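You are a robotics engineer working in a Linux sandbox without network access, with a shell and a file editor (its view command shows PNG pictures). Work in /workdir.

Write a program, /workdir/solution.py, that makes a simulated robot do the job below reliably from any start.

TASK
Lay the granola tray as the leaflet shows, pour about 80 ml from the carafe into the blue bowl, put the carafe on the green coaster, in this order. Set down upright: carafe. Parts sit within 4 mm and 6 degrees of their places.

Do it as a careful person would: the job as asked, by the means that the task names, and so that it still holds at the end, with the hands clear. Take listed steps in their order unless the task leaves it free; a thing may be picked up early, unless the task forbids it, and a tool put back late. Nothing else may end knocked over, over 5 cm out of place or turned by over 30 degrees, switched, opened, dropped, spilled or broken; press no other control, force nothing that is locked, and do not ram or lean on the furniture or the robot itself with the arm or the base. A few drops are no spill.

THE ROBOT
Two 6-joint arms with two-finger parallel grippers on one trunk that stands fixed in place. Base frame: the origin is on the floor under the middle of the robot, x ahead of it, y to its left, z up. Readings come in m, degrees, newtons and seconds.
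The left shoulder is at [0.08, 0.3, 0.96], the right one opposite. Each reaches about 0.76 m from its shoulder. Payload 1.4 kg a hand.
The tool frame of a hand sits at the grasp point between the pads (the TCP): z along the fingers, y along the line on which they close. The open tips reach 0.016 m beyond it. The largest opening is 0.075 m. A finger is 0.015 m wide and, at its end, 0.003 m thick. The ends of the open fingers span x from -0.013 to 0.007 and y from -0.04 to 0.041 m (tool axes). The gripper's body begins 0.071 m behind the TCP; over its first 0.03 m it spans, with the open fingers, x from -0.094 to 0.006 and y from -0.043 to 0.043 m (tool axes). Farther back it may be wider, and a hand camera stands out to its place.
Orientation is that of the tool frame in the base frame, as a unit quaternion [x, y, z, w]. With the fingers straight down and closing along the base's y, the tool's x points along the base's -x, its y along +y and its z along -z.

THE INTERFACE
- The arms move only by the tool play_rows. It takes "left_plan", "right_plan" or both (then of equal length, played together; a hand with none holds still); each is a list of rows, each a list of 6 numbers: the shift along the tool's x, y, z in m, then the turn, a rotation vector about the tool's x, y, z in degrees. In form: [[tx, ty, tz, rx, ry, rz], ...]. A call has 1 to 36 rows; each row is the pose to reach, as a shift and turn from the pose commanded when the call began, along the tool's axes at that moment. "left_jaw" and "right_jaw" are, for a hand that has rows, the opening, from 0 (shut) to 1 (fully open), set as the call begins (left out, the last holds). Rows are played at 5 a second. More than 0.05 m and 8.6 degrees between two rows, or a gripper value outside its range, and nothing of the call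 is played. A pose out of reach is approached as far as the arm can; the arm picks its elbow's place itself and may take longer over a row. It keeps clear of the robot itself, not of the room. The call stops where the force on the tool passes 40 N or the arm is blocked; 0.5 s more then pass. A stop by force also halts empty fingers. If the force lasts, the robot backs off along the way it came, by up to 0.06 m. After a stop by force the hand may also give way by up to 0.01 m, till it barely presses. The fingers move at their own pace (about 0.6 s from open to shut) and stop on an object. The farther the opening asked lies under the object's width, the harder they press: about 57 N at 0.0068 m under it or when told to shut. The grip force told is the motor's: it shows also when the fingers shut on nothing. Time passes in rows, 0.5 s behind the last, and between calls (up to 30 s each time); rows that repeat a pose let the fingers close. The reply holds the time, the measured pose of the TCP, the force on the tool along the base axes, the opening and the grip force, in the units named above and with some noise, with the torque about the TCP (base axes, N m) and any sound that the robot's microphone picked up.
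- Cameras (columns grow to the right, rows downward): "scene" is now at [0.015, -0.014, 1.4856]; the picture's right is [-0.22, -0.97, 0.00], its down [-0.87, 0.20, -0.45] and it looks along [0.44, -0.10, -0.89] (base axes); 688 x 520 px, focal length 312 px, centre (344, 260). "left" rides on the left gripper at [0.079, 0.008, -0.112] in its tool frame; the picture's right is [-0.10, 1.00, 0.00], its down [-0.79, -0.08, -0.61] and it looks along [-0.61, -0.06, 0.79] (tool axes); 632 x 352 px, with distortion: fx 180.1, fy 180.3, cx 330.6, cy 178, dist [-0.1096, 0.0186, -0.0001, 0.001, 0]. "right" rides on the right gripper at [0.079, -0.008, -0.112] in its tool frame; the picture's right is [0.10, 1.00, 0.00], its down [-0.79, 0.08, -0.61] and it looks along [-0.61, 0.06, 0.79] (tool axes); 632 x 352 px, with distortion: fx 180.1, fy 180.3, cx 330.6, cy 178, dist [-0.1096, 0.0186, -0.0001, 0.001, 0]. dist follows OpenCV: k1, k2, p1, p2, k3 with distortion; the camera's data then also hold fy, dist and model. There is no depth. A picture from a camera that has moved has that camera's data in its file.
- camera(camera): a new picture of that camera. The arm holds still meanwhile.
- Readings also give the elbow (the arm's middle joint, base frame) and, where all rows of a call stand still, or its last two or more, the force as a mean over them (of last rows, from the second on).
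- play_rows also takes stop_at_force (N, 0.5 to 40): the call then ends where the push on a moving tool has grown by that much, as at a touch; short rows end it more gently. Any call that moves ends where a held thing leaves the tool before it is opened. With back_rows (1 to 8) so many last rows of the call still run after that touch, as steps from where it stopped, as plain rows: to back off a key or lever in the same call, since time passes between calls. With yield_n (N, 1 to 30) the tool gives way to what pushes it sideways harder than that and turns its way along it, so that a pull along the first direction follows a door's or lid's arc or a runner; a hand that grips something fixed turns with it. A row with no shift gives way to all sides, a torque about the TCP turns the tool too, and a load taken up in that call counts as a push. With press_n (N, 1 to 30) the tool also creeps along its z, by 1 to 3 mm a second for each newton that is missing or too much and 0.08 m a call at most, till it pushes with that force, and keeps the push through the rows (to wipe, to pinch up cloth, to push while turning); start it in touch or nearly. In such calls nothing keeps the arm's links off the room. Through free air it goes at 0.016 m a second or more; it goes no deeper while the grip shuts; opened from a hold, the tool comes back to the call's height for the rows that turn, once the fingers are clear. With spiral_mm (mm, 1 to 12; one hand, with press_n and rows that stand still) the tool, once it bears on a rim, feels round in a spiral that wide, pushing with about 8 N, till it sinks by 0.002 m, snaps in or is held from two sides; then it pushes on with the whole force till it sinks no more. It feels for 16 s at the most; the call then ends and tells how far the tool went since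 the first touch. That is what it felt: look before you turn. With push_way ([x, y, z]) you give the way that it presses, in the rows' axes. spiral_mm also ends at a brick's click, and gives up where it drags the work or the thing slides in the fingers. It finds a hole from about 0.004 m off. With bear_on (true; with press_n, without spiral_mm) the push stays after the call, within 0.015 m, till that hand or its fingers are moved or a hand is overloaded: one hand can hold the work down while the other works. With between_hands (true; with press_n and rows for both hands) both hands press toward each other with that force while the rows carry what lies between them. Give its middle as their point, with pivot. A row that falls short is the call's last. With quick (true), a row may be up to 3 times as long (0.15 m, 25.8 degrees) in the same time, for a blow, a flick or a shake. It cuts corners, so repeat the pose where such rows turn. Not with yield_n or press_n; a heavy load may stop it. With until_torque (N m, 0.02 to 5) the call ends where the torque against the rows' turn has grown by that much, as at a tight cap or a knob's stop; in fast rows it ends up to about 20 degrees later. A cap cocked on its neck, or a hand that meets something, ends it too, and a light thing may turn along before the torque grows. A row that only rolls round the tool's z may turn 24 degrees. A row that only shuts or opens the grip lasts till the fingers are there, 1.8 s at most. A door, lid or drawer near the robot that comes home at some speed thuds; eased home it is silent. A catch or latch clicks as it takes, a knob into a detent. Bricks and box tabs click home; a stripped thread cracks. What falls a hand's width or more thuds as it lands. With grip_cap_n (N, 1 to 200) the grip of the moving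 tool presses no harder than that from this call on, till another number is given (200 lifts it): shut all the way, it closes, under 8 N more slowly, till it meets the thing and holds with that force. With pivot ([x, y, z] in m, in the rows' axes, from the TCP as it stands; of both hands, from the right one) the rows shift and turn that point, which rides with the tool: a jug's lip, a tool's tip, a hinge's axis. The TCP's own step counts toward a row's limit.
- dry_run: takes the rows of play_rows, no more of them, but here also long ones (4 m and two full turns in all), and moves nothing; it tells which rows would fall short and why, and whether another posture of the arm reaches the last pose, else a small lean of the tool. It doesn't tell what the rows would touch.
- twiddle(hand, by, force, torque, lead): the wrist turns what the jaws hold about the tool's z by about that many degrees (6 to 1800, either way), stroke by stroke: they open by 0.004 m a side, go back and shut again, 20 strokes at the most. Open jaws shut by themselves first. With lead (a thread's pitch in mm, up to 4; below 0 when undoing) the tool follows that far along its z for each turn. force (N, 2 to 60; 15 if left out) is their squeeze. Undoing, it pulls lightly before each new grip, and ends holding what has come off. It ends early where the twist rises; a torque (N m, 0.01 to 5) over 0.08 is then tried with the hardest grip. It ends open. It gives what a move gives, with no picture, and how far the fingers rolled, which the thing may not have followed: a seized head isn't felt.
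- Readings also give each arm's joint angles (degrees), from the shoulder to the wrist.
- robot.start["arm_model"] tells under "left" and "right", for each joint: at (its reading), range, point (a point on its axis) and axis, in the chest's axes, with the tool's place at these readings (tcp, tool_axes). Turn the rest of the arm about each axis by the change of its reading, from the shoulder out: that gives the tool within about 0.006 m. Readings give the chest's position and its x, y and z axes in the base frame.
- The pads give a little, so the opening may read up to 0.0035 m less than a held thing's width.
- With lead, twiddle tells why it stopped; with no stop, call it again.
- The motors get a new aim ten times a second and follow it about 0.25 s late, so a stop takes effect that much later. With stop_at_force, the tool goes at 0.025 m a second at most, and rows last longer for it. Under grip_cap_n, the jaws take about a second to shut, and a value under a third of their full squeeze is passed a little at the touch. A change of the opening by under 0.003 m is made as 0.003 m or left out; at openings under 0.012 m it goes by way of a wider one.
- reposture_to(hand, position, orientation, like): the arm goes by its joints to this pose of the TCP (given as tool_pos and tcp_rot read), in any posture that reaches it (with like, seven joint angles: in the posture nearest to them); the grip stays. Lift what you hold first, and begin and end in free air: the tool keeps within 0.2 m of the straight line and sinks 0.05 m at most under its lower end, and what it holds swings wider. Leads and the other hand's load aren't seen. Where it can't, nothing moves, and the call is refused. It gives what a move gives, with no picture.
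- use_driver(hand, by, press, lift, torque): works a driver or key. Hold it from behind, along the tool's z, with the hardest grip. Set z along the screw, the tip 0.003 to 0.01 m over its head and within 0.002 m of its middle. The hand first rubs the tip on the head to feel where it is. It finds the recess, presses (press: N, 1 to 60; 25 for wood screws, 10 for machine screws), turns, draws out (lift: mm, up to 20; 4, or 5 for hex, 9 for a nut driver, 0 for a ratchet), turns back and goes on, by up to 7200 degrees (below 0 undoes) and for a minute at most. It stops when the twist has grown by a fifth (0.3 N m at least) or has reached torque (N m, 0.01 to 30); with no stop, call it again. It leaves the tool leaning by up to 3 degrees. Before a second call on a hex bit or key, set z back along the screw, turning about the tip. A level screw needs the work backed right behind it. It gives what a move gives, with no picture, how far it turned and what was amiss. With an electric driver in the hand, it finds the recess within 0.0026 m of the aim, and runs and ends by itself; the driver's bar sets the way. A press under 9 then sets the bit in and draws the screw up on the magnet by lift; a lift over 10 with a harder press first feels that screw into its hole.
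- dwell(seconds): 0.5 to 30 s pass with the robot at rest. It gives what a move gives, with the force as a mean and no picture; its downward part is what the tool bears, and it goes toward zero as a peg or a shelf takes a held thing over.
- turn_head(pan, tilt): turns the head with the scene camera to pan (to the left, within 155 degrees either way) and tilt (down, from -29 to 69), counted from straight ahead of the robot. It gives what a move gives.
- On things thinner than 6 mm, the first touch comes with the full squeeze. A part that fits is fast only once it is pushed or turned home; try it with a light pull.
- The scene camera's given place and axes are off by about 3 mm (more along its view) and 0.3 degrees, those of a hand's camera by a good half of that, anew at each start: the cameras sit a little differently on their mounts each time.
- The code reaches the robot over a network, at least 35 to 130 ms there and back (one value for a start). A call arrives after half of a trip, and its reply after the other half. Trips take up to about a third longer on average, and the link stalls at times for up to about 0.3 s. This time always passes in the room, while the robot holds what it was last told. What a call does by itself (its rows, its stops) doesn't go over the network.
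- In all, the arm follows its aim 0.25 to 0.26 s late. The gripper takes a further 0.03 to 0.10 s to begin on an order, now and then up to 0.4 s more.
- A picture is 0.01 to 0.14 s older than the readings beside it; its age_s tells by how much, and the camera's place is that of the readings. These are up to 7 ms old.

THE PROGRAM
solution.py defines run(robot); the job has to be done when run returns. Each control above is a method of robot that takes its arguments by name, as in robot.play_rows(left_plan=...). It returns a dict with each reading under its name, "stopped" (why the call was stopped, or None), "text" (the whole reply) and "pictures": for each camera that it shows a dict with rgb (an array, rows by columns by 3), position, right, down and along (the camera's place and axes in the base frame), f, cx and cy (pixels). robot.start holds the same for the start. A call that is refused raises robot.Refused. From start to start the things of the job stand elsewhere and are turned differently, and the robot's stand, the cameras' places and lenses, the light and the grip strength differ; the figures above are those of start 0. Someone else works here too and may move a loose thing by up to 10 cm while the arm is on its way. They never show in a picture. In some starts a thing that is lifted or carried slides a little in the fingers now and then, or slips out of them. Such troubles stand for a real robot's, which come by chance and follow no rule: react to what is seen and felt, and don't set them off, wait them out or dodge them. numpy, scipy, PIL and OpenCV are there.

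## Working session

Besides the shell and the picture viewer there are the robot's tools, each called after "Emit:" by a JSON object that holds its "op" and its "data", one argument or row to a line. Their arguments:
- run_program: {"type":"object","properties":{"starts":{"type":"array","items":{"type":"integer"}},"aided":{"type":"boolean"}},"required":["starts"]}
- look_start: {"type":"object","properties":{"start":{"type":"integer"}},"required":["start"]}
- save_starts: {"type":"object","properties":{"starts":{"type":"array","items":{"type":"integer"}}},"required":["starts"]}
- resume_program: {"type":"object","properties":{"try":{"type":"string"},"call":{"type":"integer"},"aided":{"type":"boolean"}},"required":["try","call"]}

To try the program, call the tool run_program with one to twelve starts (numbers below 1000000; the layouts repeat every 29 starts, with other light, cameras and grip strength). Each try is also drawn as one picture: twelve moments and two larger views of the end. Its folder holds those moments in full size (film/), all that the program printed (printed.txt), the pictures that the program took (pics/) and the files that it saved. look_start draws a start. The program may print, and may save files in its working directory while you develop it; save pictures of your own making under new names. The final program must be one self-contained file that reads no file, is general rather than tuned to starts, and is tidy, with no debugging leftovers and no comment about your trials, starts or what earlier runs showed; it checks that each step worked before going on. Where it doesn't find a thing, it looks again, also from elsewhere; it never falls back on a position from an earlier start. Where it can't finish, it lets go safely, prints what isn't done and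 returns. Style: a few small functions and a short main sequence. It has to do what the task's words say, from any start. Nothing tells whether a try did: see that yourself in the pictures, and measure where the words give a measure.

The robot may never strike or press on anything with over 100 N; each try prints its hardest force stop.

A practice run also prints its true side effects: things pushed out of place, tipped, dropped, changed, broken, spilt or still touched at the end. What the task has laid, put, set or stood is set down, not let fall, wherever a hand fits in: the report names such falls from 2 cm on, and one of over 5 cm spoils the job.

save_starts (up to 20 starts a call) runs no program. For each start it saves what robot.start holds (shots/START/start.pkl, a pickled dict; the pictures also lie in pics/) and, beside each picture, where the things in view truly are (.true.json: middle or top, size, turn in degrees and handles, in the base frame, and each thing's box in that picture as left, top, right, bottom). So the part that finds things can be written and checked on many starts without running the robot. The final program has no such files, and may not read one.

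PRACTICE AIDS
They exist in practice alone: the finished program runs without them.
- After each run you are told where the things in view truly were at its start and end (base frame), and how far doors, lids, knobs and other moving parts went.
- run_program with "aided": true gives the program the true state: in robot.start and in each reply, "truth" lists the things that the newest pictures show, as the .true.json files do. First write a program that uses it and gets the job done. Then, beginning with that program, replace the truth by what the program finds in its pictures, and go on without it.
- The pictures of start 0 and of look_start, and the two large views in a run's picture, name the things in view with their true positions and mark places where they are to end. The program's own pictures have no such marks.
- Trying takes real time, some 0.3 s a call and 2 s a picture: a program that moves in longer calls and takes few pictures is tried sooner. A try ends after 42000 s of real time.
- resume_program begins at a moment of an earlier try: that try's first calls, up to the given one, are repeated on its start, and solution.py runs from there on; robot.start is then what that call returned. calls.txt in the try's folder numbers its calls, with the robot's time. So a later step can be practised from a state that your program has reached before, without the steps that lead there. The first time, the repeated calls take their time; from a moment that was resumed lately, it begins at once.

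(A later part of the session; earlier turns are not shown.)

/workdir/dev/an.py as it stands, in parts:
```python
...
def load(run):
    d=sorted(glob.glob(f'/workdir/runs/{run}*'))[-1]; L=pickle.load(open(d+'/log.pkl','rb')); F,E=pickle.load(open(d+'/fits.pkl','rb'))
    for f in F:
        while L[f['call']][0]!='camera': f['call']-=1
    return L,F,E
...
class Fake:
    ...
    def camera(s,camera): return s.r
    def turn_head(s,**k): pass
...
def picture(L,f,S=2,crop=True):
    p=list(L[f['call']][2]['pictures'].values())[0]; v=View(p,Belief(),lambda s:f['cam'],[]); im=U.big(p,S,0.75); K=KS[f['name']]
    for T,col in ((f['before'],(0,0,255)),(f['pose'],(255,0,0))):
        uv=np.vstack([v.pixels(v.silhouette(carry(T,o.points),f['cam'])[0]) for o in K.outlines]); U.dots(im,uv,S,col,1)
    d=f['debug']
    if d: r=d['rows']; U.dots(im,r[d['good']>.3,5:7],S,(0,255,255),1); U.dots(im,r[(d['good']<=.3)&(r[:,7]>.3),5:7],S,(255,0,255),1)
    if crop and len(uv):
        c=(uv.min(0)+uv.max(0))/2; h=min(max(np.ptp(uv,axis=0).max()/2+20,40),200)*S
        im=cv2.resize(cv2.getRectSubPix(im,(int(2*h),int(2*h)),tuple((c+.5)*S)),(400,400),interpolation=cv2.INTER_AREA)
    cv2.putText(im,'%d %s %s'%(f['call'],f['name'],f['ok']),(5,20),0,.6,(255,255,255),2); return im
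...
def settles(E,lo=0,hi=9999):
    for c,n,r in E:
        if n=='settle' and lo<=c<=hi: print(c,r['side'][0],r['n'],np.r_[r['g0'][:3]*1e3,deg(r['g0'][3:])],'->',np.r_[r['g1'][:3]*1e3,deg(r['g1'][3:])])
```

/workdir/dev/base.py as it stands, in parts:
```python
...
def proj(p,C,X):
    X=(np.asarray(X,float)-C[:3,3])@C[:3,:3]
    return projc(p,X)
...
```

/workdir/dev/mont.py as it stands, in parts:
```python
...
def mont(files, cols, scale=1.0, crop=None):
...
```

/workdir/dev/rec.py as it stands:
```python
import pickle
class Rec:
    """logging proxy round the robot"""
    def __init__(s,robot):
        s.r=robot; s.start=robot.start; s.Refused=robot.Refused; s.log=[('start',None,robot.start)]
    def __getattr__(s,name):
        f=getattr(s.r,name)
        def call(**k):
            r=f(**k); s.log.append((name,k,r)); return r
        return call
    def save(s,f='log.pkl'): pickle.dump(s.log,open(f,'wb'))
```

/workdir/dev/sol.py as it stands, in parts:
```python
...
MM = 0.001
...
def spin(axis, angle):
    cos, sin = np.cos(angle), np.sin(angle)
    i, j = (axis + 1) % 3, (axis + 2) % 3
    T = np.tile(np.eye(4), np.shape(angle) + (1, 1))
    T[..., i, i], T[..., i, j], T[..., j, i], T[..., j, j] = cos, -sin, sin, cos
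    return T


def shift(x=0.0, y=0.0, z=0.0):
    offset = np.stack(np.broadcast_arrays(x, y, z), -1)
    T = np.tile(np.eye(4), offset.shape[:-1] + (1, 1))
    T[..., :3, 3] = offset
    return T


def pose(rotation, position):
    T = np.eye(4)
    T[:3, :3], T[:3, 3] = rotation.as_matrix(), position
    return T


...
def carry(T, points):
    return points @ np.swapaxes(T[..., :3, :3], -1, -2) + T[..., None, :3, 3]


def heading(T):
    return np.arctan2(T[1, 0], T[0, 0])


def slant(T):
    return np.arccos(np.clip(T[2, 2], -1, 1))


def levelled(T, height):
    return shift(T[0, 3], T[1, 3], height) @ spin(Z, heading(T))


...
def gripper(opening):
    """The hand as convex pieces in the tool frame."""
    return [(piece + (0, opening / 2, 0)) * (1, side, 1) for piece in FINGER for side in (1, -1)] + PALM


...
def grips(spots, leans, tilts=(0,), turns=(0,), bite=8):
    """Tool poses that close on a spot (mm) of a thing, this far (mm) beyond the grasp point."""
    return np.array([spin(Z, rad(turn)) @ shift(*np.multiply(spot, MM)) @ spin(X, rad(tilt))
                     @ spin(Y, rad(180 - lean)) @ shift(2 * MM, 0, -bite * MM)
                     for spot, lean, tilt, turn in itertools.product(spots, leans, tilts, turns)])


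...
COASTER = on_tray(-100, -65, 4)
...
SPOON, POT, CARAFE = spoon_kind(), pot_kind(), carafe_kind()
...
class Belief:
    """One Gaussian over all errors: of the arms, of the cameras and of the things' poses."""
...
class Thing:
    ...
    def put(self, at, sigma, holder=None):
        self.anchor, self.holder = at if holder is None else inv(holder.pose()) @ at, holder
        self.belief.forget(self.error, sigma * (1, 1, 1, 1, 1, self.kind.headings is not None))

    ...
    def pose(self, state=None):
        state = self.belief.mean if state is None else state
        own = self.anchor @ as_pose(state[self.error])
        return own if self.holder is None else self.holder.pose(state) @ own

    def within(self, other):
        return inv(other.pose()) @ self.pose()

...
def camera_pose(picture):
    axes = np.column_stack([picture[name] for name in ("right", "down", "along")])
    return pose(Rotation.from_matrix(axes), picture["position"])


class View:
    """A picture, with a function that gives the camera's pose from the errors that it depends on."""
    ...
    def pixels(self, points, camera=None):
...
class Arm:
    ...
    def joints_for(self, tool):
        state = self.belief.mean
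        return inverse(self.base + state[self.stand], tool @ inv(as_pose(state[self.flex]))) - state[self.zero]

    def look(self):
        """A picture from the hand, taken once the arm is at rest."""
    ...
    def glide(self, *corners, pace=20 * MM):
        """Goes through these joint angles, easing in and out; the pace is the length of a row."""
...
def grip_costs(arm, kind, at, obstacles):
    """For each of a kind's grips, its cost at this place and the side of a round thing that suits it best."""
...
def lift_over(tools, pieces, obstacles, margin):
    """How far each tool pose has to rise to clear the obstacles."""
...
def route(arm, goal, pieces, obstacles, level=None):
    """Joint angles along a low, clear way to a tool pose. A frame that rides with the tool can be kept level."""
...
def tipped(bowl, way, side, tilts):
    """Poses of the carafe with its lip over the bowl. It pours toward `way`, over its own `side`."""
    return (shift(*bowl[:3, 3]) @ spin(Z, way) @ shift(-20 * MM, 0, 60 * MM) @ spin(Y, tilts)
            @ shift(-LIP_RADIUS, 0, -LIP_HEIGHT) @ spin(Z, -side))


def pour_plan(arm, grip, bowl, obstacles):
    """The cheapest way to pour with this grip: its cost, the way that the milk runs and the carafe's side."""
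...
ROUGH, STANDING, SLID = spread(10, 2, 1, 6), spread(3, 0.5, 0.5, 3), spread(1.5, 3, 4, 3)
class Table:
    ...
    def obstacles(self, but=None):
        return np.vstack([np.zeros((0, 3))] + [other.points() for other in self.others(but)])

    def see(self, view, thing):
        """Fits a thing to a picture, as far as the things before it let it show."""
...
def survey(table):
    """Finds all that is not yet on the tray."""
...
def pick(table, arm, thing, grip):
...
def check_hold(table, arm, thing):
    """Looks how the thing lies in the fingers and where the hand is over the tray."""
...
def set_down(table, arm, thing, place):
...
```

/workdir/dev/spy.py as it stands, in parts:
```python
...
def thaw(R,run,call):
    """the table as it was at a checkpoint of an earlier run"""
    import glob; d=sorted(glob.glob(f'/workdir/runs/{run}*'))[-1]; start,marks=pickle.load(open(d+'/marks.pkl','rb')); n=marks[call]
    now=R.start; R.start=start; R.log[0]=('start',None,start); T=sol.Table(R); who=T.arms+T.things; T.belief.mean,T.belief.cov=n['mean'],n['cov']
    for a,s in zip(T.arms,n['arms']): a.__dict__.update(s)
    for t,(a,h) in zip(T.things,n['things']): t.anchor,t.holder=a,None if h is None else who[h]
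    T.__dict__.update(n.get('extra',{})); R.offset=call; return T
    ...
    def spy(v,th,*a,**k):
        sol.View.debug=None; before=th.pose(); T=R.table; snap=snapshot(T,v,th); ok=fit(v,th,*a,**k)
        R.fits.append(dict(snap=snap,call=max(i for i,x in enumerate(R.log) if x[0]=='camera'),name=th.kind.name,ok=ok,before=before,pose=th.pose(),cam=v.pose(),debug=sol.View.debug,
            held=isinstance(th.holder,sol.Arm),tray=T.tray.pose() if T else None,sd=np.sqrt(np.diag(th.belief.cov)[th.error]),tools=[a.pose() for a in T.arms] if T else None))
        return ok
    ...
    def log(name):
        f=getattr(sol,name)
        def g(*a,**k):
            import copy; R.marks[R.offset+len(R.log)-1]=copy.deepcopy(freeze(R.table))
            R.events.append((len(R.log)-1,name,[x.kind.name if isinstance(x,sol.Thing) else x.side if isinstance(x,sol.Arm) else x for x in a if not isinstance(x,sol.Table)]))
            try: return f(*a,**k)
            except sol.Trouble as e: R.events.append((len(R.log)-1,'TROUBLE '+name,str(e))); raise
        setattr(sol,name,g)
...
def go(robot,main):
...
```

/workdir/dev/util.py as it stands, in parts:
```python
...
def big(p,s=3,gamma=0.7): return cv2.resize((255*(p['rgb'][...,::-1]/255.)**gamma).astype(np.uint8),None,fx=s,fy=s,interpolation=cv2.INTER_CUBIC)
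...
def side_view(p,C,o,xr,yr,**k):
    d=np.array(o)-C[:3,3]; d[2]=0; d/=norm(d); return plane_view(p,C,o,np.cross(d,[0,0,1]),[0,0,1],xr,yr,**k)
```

```bash
cd /workdir; cat > dev/head.txt <<'E'
import sys; sys.path.insert(0,'/workdir/dev')
import importlib.util
spec=importlib.util.spec_from_file_location('mytrace','/workdir/dev/spy.py'); tr=importlib.util.module_from_spec(spec); spec.loader.exec_module(tr)
from sol import *
S=tr.sol
def run(robot): tr.go(robot,main)
E
cp dev/head.txt solution.py; cat >> solution.py <<'E'
def main(robot):
    t=tr.thaw(robot,'014',319); arm=t.arms[1]; c=t.carafe; ob=t.obstacles(c)
    costs,sides=grip_costs(arm,CARAFE,c.pose(),ob)
    S.pick(t,arm,c,sides[0]@CARAFE.grips[0])
    held=c.within(arm)
    # own frame of the carafe with x along the fingers
    c.put(c.pose()@sides[0],SLID,arm); held=c.within(arm); print(np.round(inv(held)-CARAFE.grips[0],3))
    _,way,side=pour_plan(arm,inv(held),t.bowl.pose(),ob)
    pieces=gripper(arm.opening)+[carry(held,CARAFE.solid)]
    def tools(tilts):
        T=tipped(t.bowl.pose(),way,side,rad(tilts))@inv(held)
        return shift(z=lift_over(T,pieces,ob,12*MM))@T
    arm.glide(*route(arm,tools([0])[0],pieces,ob,held),pace=18*MM)
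    S.check_hold(t,arm,c); held=c.within(arm)
    robot.turn_head(pan=0,tilt=55)
    at=0
    for tilt in (30,40,46,52,58,64,70,74):
        arm.glide(*arm.joints_for(tools(np.linspace(at,tilt,4)[1:])),pace=10*MM); at=tilt
        robot.camera(camera='scene'); v=arm.look()
        r=robot.dwell(seconds=3); v=arm.look(); t.see(v,t.tray)
        print(len(robot.log)-1,tilt,round(deg(slant(c.pose())),1),[x['tilt'] for x in r['truth'] if x['name']=='carafe'],[l for q in robot.log[-5:] for l in q[2]['text'].split('\n') if 'sound' in l or 'hear' in l])
    print(r['text']); print([x for x in r['truth'] if x['name'] in('carafe','blue bowl')])
    arm.glide(*arm.joints_for(tools(np.linspace(at,0,9)[1:])),pace=15*MM)
    S.check_hold(t,arm,c)
    S.set_down(t,arm,c,inv(t.tray.pose())@levelled(shift(*(t.tray.pose()@COASTER)[:3,3])@spin(Z,heading(c.pose())),0.752))
    arm.look(); S.survey(t)
E
```

```text
(no output)
```

Emit:
{"op": "resume_program", "data": {
  "try": "014_start15",
  "call": 319,
  "aided": true
}}

```text
start 15: the program ran to its end; ended at 558 s after 109 calls; force stops 0; side effects: none; picture: runs/015_start15/film.png
truly, at the start (base frame, m): blue bowl middle [0.504, 0.252, 0.768], turned -88.0 degrees; breakfast spoon middle [0.423, -0.495, 0.754], turned -23.0 degrees; syrup pot middle [0.404, -0.362, 0.766], turned -113.0 degrees; large granola cluster middle [0.365, 0.362, 0.755], turned -88.0 degrees; large granola cluster middle [0.348, 0.292, 0.755], turned -38.0 degrees; large granola cluster middle [0.37, 0.223, 0.755], turned 12.0 degrees; bamboo granola tray middle [0.461, -0.057, 0.75], turned -78.0 degrees; carafe middle [0.543, -0.405, 0.8], turned -113.0 degrees; green coaster top [0.377, 0.028, 0.752], turned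 102.0 degrees; breakfast parts tray middle [0.442, 0.295, 0.745], turned -88.0 degrees; breakfast fittings tray middle [0.453, -0.426, 0.745], turned -113.0 degrees; breakfast leaflet middle [0.722, 0.003, 0.873], turned -90.0 degrees
truly, at the end (base frame, m): blue bowl middle [0.472, -0.046, 0.772], turned -85.0 degrees; breakfast spoon middle [0.484, -0.164, 0.758], turned 11.0 degrees; syrup pot middle [0.507, 0.062, 0.77], turned 19.0 degrees; large granola cluster middle [0.465, -0.07, 0.763], turned 97.0 degrees; large granola cluster middle [0.461, -0.035, 0.763], turned 2.0 degrees; large granola cluster middle [0.491, -0.04, 0.763], turned 105.0 degrees; bamboo granola tray middle [0.461, -0.057, 0.75], turned -78.0 degrees; carafe middle [0.382, 0.027, 0.808], turned -166.0 degrees; green coaster top [0.377, 0.028, 0.752], turned 102.0 degrees; breakfast fittings tray middle [0.453, -0.426, 0.745], turned -113.0 degrees
[[-0.03   0.006 -0.018  0.004]
 [-0.003 -0.    -0.009 -0.   ]
 [ 0.018 -0.007 -0.03   0.001]
 [ 0.     0.     0.     0.   ]]
26 30 29.3 [32] []
31 40 39.6 [42] []
36 46 45.5 [48] []
41 52 51.4 [54] []
46 58 57.5 [60] []
51 64 63.7 [66] []
56 70 69.4 [72] []
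61 74 73.5 [76] []
time_s: 501.7
left_tool_pos: [0.1571, 0.5741, 1.0174]
left_tcp_rot: [-0.575, 0.809, 0.074, 0.099]
left_ft_force: [-1.1, -0.6, 0.5]
left_mean force: [-0.11, -0.16, -0.06]
left_torque: [0.04, 0.0, -0.01]
left_opening: 0.042
left_grip_force: 0.0
left_joint angles: [-70.3, 1.1, 0.0, 94.2, 70.5, 90.5, 0.5]
left_elbow: [0.0681, 0.3239, 1.2242]
right_tool_pos: [0.433, -0.0014, 0.8313]
right_tcp_rot: [0.395, 0.903, 0.133, -0.104]
right_ft_force: [-3.7, -2.4, -1.7]
right_mean force: [-4.0, -1.37, -1.73]
right_torque: [-0.06, -0.09, -0.04]
right_opening: 0.0504
right_grip_force: 39.3
right_joint angles: [27.3, 50.3, 0.0, 71.8, 53.4, 71.1, 75.2]
right_elbow: [0.2581, -0.1979, 1.1287]
chest position: [0.0001, 0.0002, 0.9601]
chest axes: [[1.0, 0.0, 0.0], [0.0, 1.0, 0.0], [0.0, 0.0, 1.0]]
head pan, tilt: [0.0, 55.0]
[{'name': 'blue bowl', 'centre': [0.472, -0.046, 0.772], 'size': [0.12, 0.118, 0.048], 'yaw': -85.0, 'tilt': 0, 'foot_top_z': [0.748, 0.796]}, {'name': 'carafe', 'centre': [0.42, 0.01, 0.832], 'size': [0.052, 0.052, 0.112], 'yaw': -145.0, 'tilt': 76, 'foot_top_z': [0.784, 0.879]}]
```

View /workdir/runs/015_start15/film.png

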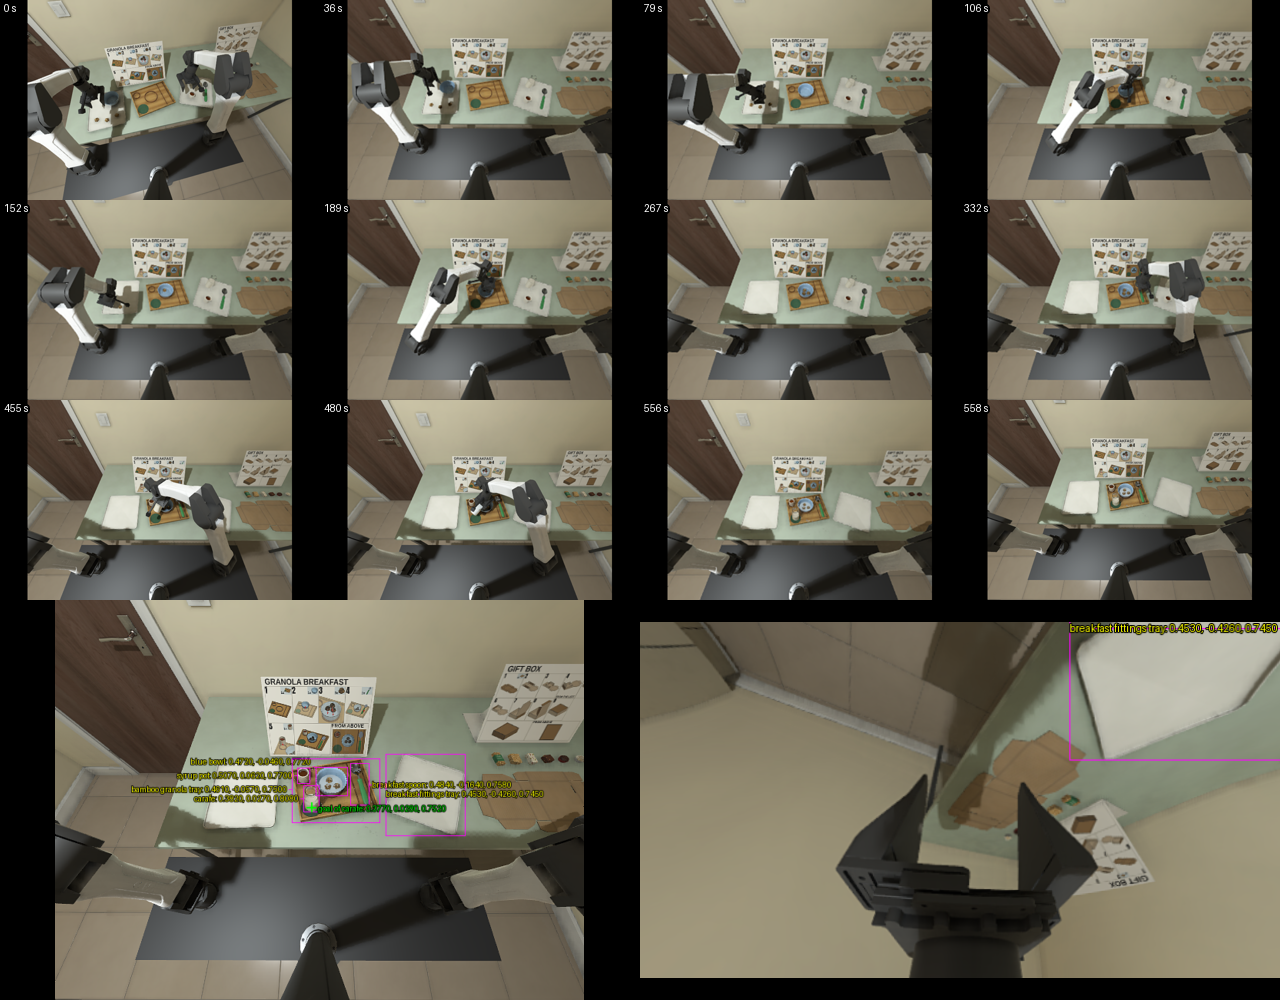

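```bash
cd /workdir/dev; python an.py 015 carafe; python - <<'E'
from an import *
L,F,E=load('015'); settles(E)
print([(i,k['camera']) for i,(n,k,r) in enumerate(L) if n=='camera'])
E
```

```text
== pick ['right', 'carafe'] | 3 cara 82/111  [ 6.2 -1.6  2.4] | 6 cara 68/122  [ 6.1 -1.5  2.3] | 13 cara 75/117  [ 5.9 -1.5  2.5] | 15 cara 66/104  [ 5.5 -1.9  2.7] | 18 cara* 72/110  [ 2.9 -2.1  1.1] t2/0 | 20 cara* 74/111  [-5.1  5.7  2.7] t0/3 | 69 cara* 73/108  [-3.7  4.9  4.2] t1/3 
== set_down ['right', 'carafe'] | 76 cara* 83/110  [-6.8  6.9  5. ] t2/2 | 84 cara* 75/108  [-5.7  3.5  4.1] t1/3 | 89 cara* 80/109  [-5.6  3.3  3. ] t1/3 | 91 cara* 81/109  [-6.6  4.1  3.5] t1/3 
== release ['right', 'carafe', 'tray'] 
== survey []
5 r 1 [ 1.4  0.5  1.8  0.  -0.1  0. ] -> [-0.3  0.8  0.1  0.2  0.5 -0.1]
12 r 4 [ 2.6 -2.2  2.3 -0.3 -0.4 -0. ] -> [ 0.3 -0.2  0.  -0.1  0.2  0.5]
13 r 0 [-0.1  0.6  0.9 -0.   0.3  0.4] -> [-0.1  0.6  0.9 -0.   0.3  0.4]
87 r 2 [-0.2  1.1  3.9  0.3  0.5 -0.2] -> [ 0.2  0.5  1.4  0.4  0.4 -0.5]
89 r 0 [-0.5 -0.2 -3.  -0.2  0.7 -0.3] -> [-0.5 -0.2 -3.  -0.2  0.7 -0.3]
101 r 10 [-0.7 -0.9 -5.  -0.1  0.9 -0.2] -> [-1.4 -0.2 -5.5 -1.1  2.3  2. ]
[(3, 'right'), (6, 'right'), (13, 'right'), (15, 'right'), (18, 'right'), (20, 'right'), (23, 'scene'), (24, 'right'), (26, 'right'), (28, 'scene'), (29, 'right'), (31, 'right'), (33, 'scene'), (34, 'right'), (36, 'right'), (38, 'scene'), (39, 'right'), (41, 'right'), (43, 'scene'), (44, 'right'), (46, 'right'), (48, 'scene'), (49, 'right'), (51, 'right'), (53, 'scene'), (54, 'right'), (56, 'right'), (58, 'scene'), (59, 'right'), (61, 'right'), (63, 'right'), (65, 'right'), (67, 'right'), (69, 'right'), (72, 'right'), (74, 'right'), (76, 'right'), (78, 'right'), (80, 'right'), (82, 'right'), (84, 'right'), (89,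 'right'), (91, 'right'), (106, 'right'), (109, 'scene')]
```

```bash
cd /workdir/dev; python - <<'E'
from an import *
L,F,E=load('015')
ims=[]
for c in (15,20,31,41,46,51,56,61,69):
    p=L[c][2]['pictures']['right']; im=p['rgb'][::-1,::-1,::-1][:,150:480].copy(); im=cv2.resize(im,None,fx=1.4,fy=1.4,interpolation=cv2.INTER_CUBIC); cv2.putText(im,str(c),(5,20),0,.7,(0,255,255),2); ims.append(im)
cv2.imwrite('a.png',U.mont(ims,3,1))
E
```

```text
(no output)
```

View /workdir/dev/a.png

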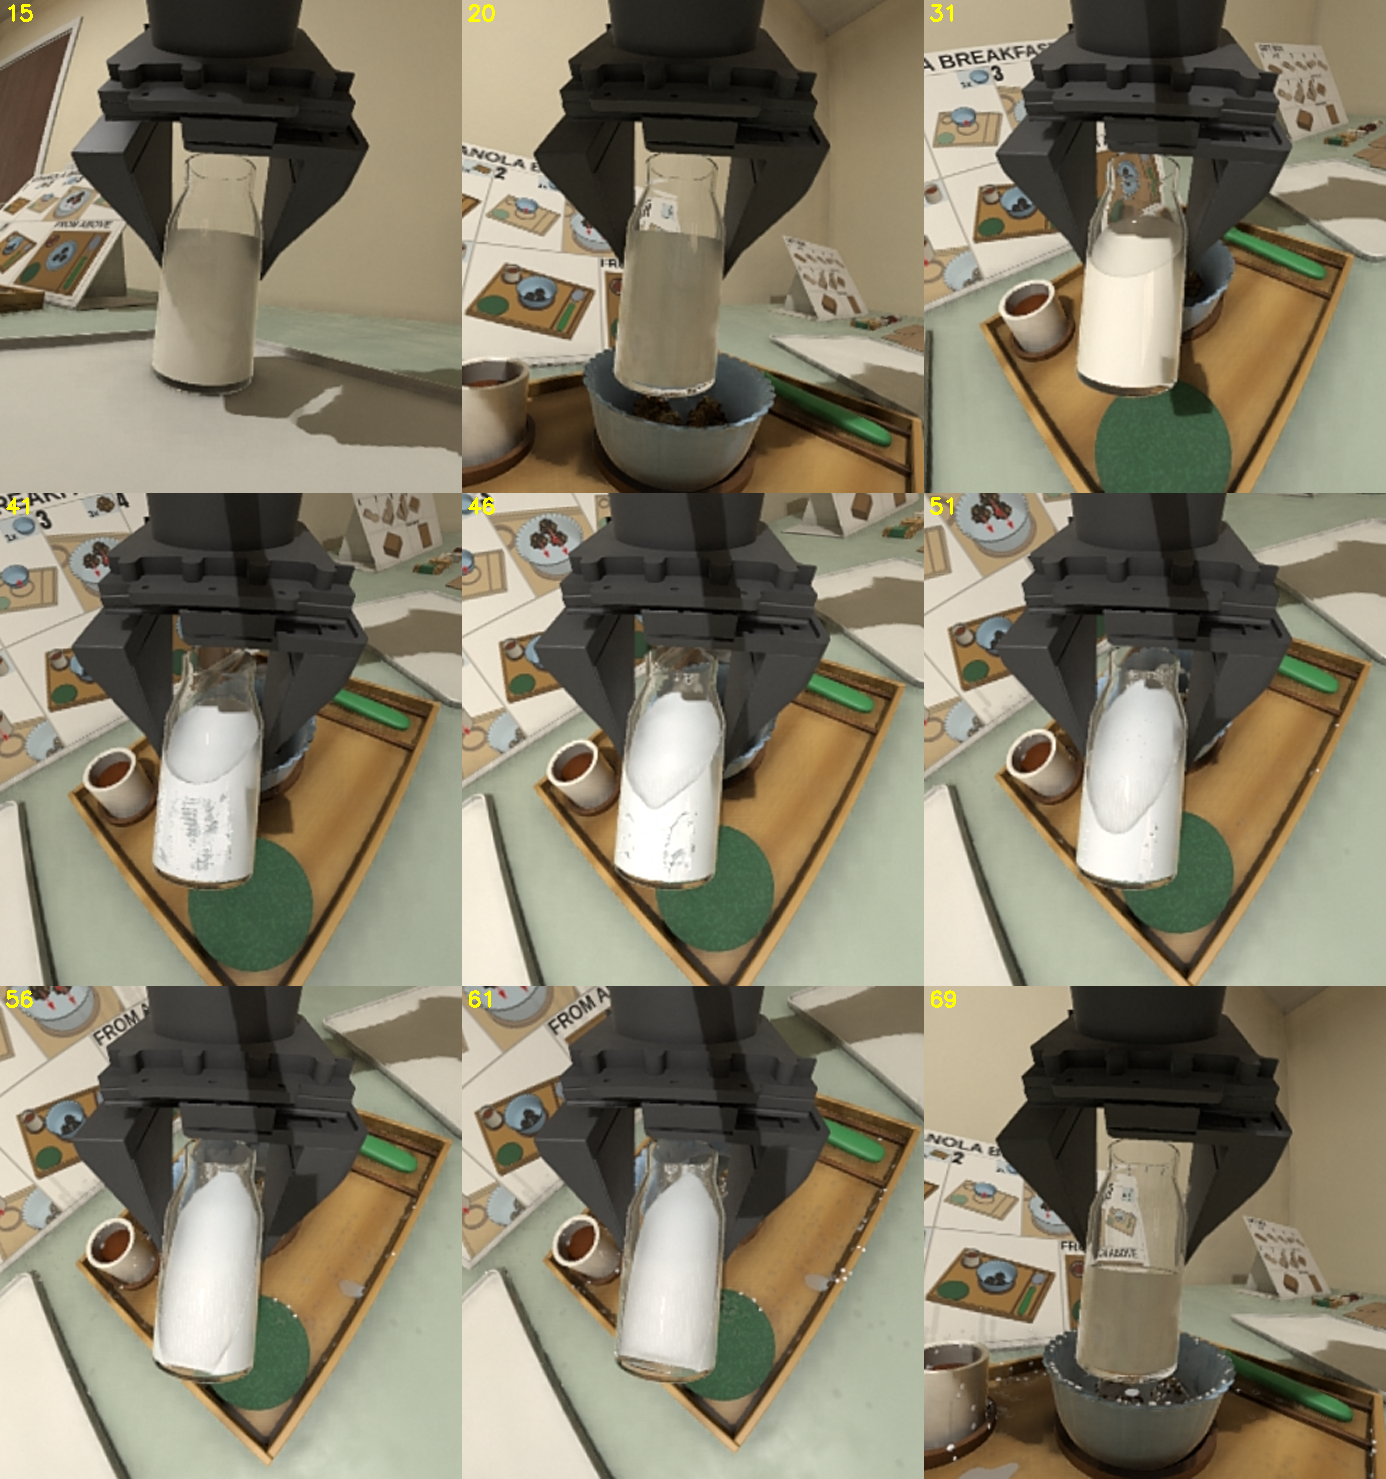

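```bash
cd /workdir/dev; python - <<'E'
from an import *
L,F,E=load('015')
ims=[]
for c in (43,48,53,58,109):
    p=L[c][2]['pictures']['scene']; C=camera_pose(p); uv=U.proj(p,C,np.array([[.46,-.04,.79]]))[0]
    im=cv2.resize(cv2.getRectSubPix(p['rgb'][...,::-1].copy(),(130,130),tuple(uv)),(520,520),interpolation=cv2.INTER_CUBIC); cv2.putText(im,str(c),(5,20),0,.7,(0,255,255),2); ims.append(im)
p=L[106][2]['pictures']['right']; ims.append(cv2.resize(p['rgb'][::-1,::-1,::-1][:,140:492].copy(),(520,520),interpolation=cv2.INTER_CUBIC))
cv2.imwrite('a.png',U.mont(ims,3,1))
ims=[U.big(L[c][2]['pictures']['right'],2,1)[::-1,::-1] for c in (61,84)]
cv2.imwrite('b.png',U.mont(ims,1,1))
E
```

```text
(no output)
```

View /workdir/dev/a.png

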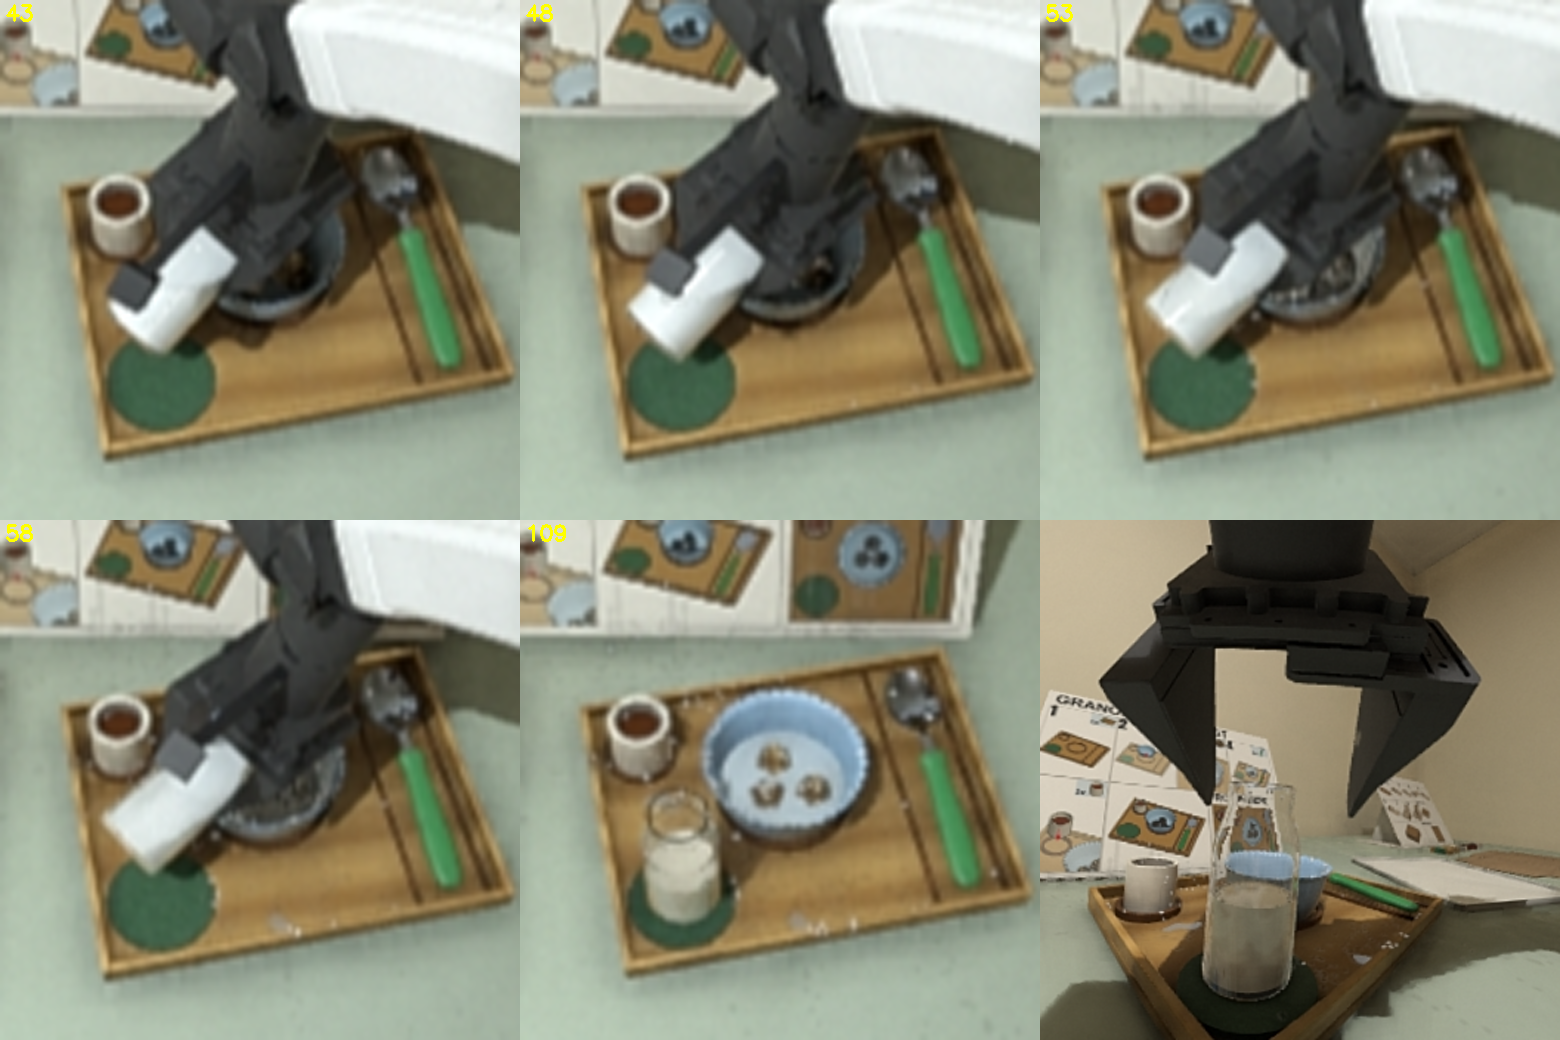

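View /workdir/dev/b.png

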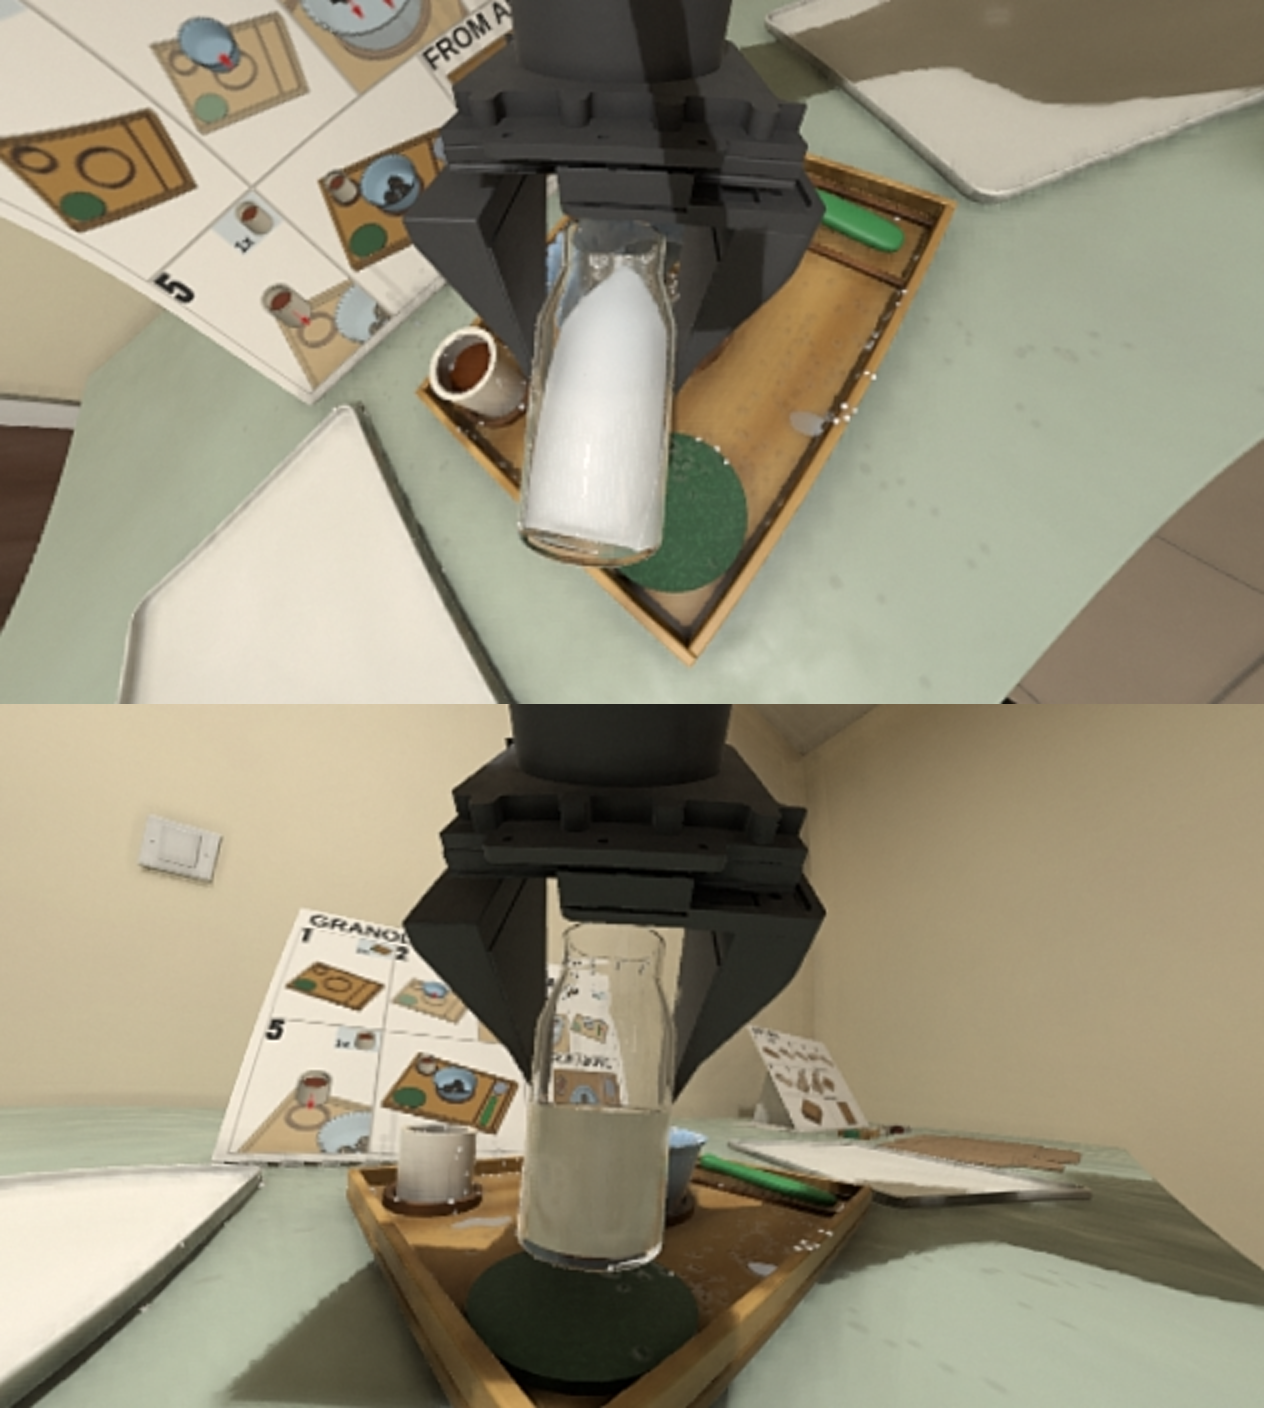

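```bash
cd /workdir/dev; python - <<'E'
from an import *
L,F,E=load('015')
ims=[]
for c in (3,6,15,91):
    f=[f for f in F if f['call']==c and f['name']=='carafe'][-1]; p=L[c][2]['pictures']['right']; t=[t for t in L[c][2]['truth'] if t['name']=='carafe'][0]
    o=np.r_[t['centre'][:2],t['centre'][2]-.056]; print(c,t,(f['cam'][:3,3]-o)*1e3)
    ims.append(U.side_view(p,f['cam'],o,(-36,36),(-14,126),S=6,gain=(1,99.5)))
cv2.imwrite('a.png',U.mont(ims,4,1))
E
```

```text
3 {'name': 'carafe', 'centre': [0.543, -0.405, 0.8], 'size': [0.052, 0.052, 0.112], 'yaw': -113.0, 'tilt': 0, 'foot_top_z': [0.744, 0.856]} [-147.4  -73.4  114.1]
6 {'name': 'carafe', 'centre': [0.543, -0.405, 0.8], 'size': [0.052, 0.052, 0.112], 'yaw': -113.0, 'tilt': 0, 'foot_top_z': [0.744, 0.856]} [-132.   -66.7   83.5]
15 {'name': 'carafe', 'centre': [0.543, -0.405, 0.8], 'size': [0.052, 0.052, 0.112], 'yaw': -113.0, 'tilt': 0, 'foot_top_z': [0.744, 0.856]} [-118.7  -58.1   50.3]
91 {'name': 'carafe', 'centre': [0.383, 0.025, 0.809], 'size': [0.052, 0.052, 0.112], 'yaw': -164.0, 'tilt': 3, 'foot_top_z': [0.751, 0.867]} [-108.4   72.3   59.3]
```

View /workdir/dev/a.png

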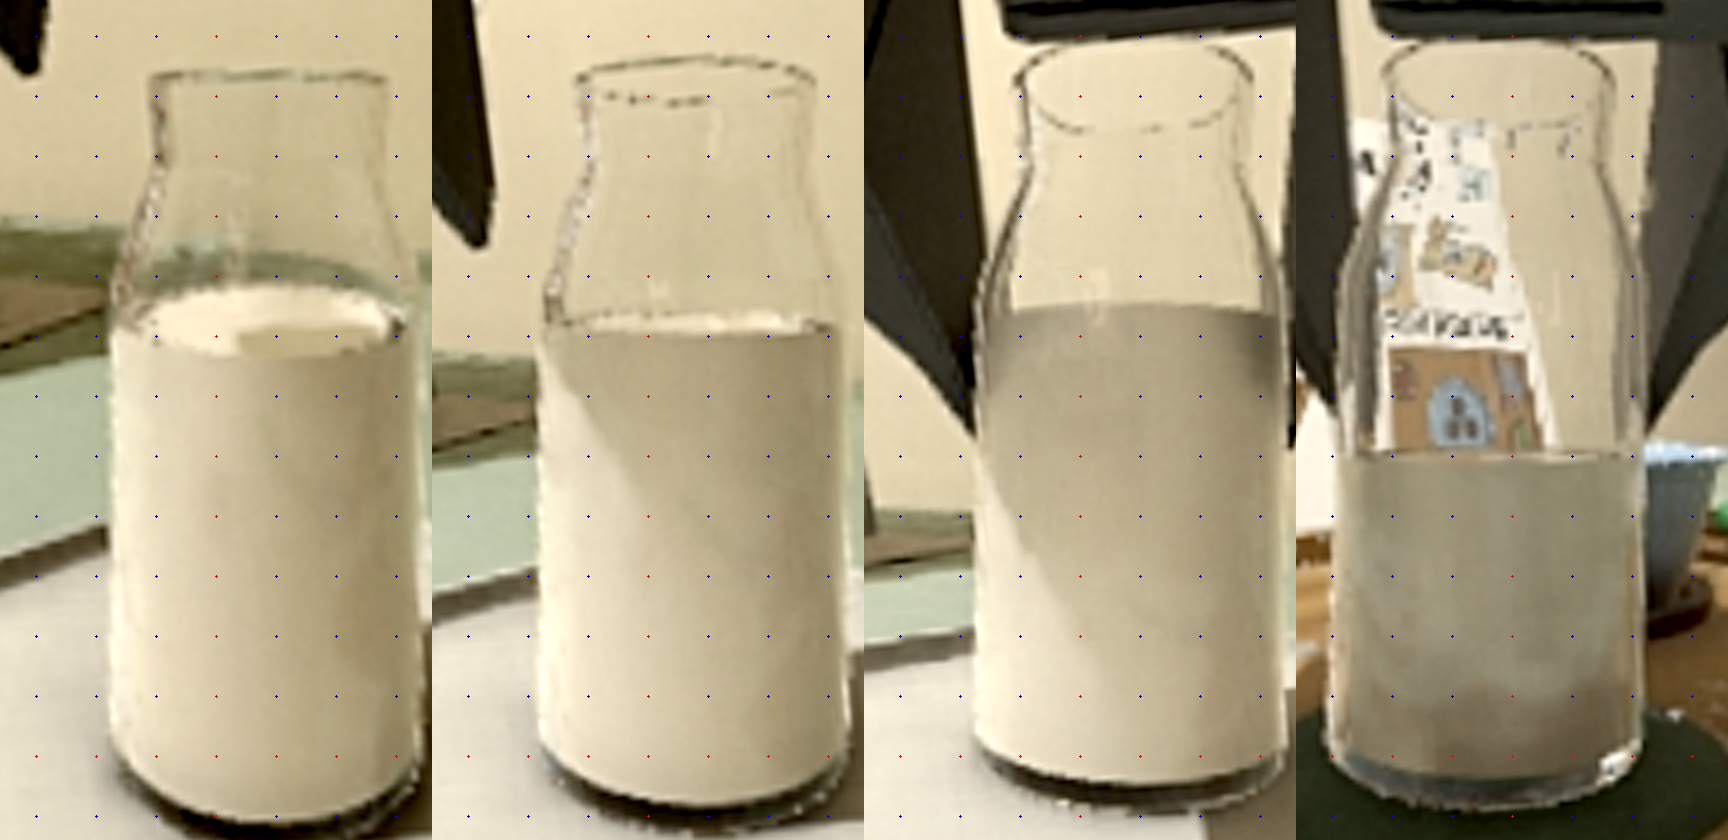

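```bash
cd /workdir/dev; python - <<'E'
from an import *
L,F,E=load('014')
fs=[f for f in F if f['name']=='cluster' and f['call']>5 and f['call']<200]; print([(f['call'],int(f['held'])) for f in fs])
ims=[]
for f in fs[:16]:
    p=list(L[f['call']][2]['pictures'].values())[0]; v=View(p,Belief(),lambda s:f['cam'],[]); uv=v.pixels(carry(f['pose'],np.array([[0,0,.0115]])))[0]
    im=cv2.resize(cv2.getRectSubPix(p['rgb'][...,::-1].copy(),(76,76),tuple(uv)),(380,380),interpolation=cv2.INTER_CUBIC)[::-1,::-1]; im=(255*(im/255)**.65).astype(np.uint8).copy(); cv2.putText(im,str(f['call']),(5,20),0,.7,(0,255,255),2); ims.append(im)
cv2.imwrite('a.png',U.mont(ims,4,1))
E
```

```text
[(45, 0), (49, 0), (56, 0), (59, 0), (61, 1), (64, 1), (66, 1), (70, 1), (73, 1), (79, 0), (88, 0), (98, 0), (116, 0), (125, 0), (134, 1), (138, 1), (140, 1), (147, 1), (150, 1), (154, 0), (157, 0), (160, 0), (172, 0), (174, 0), (176, 1), (178, 1), (180, 1), (184, 1), (187, 1), (195, 0)]
```

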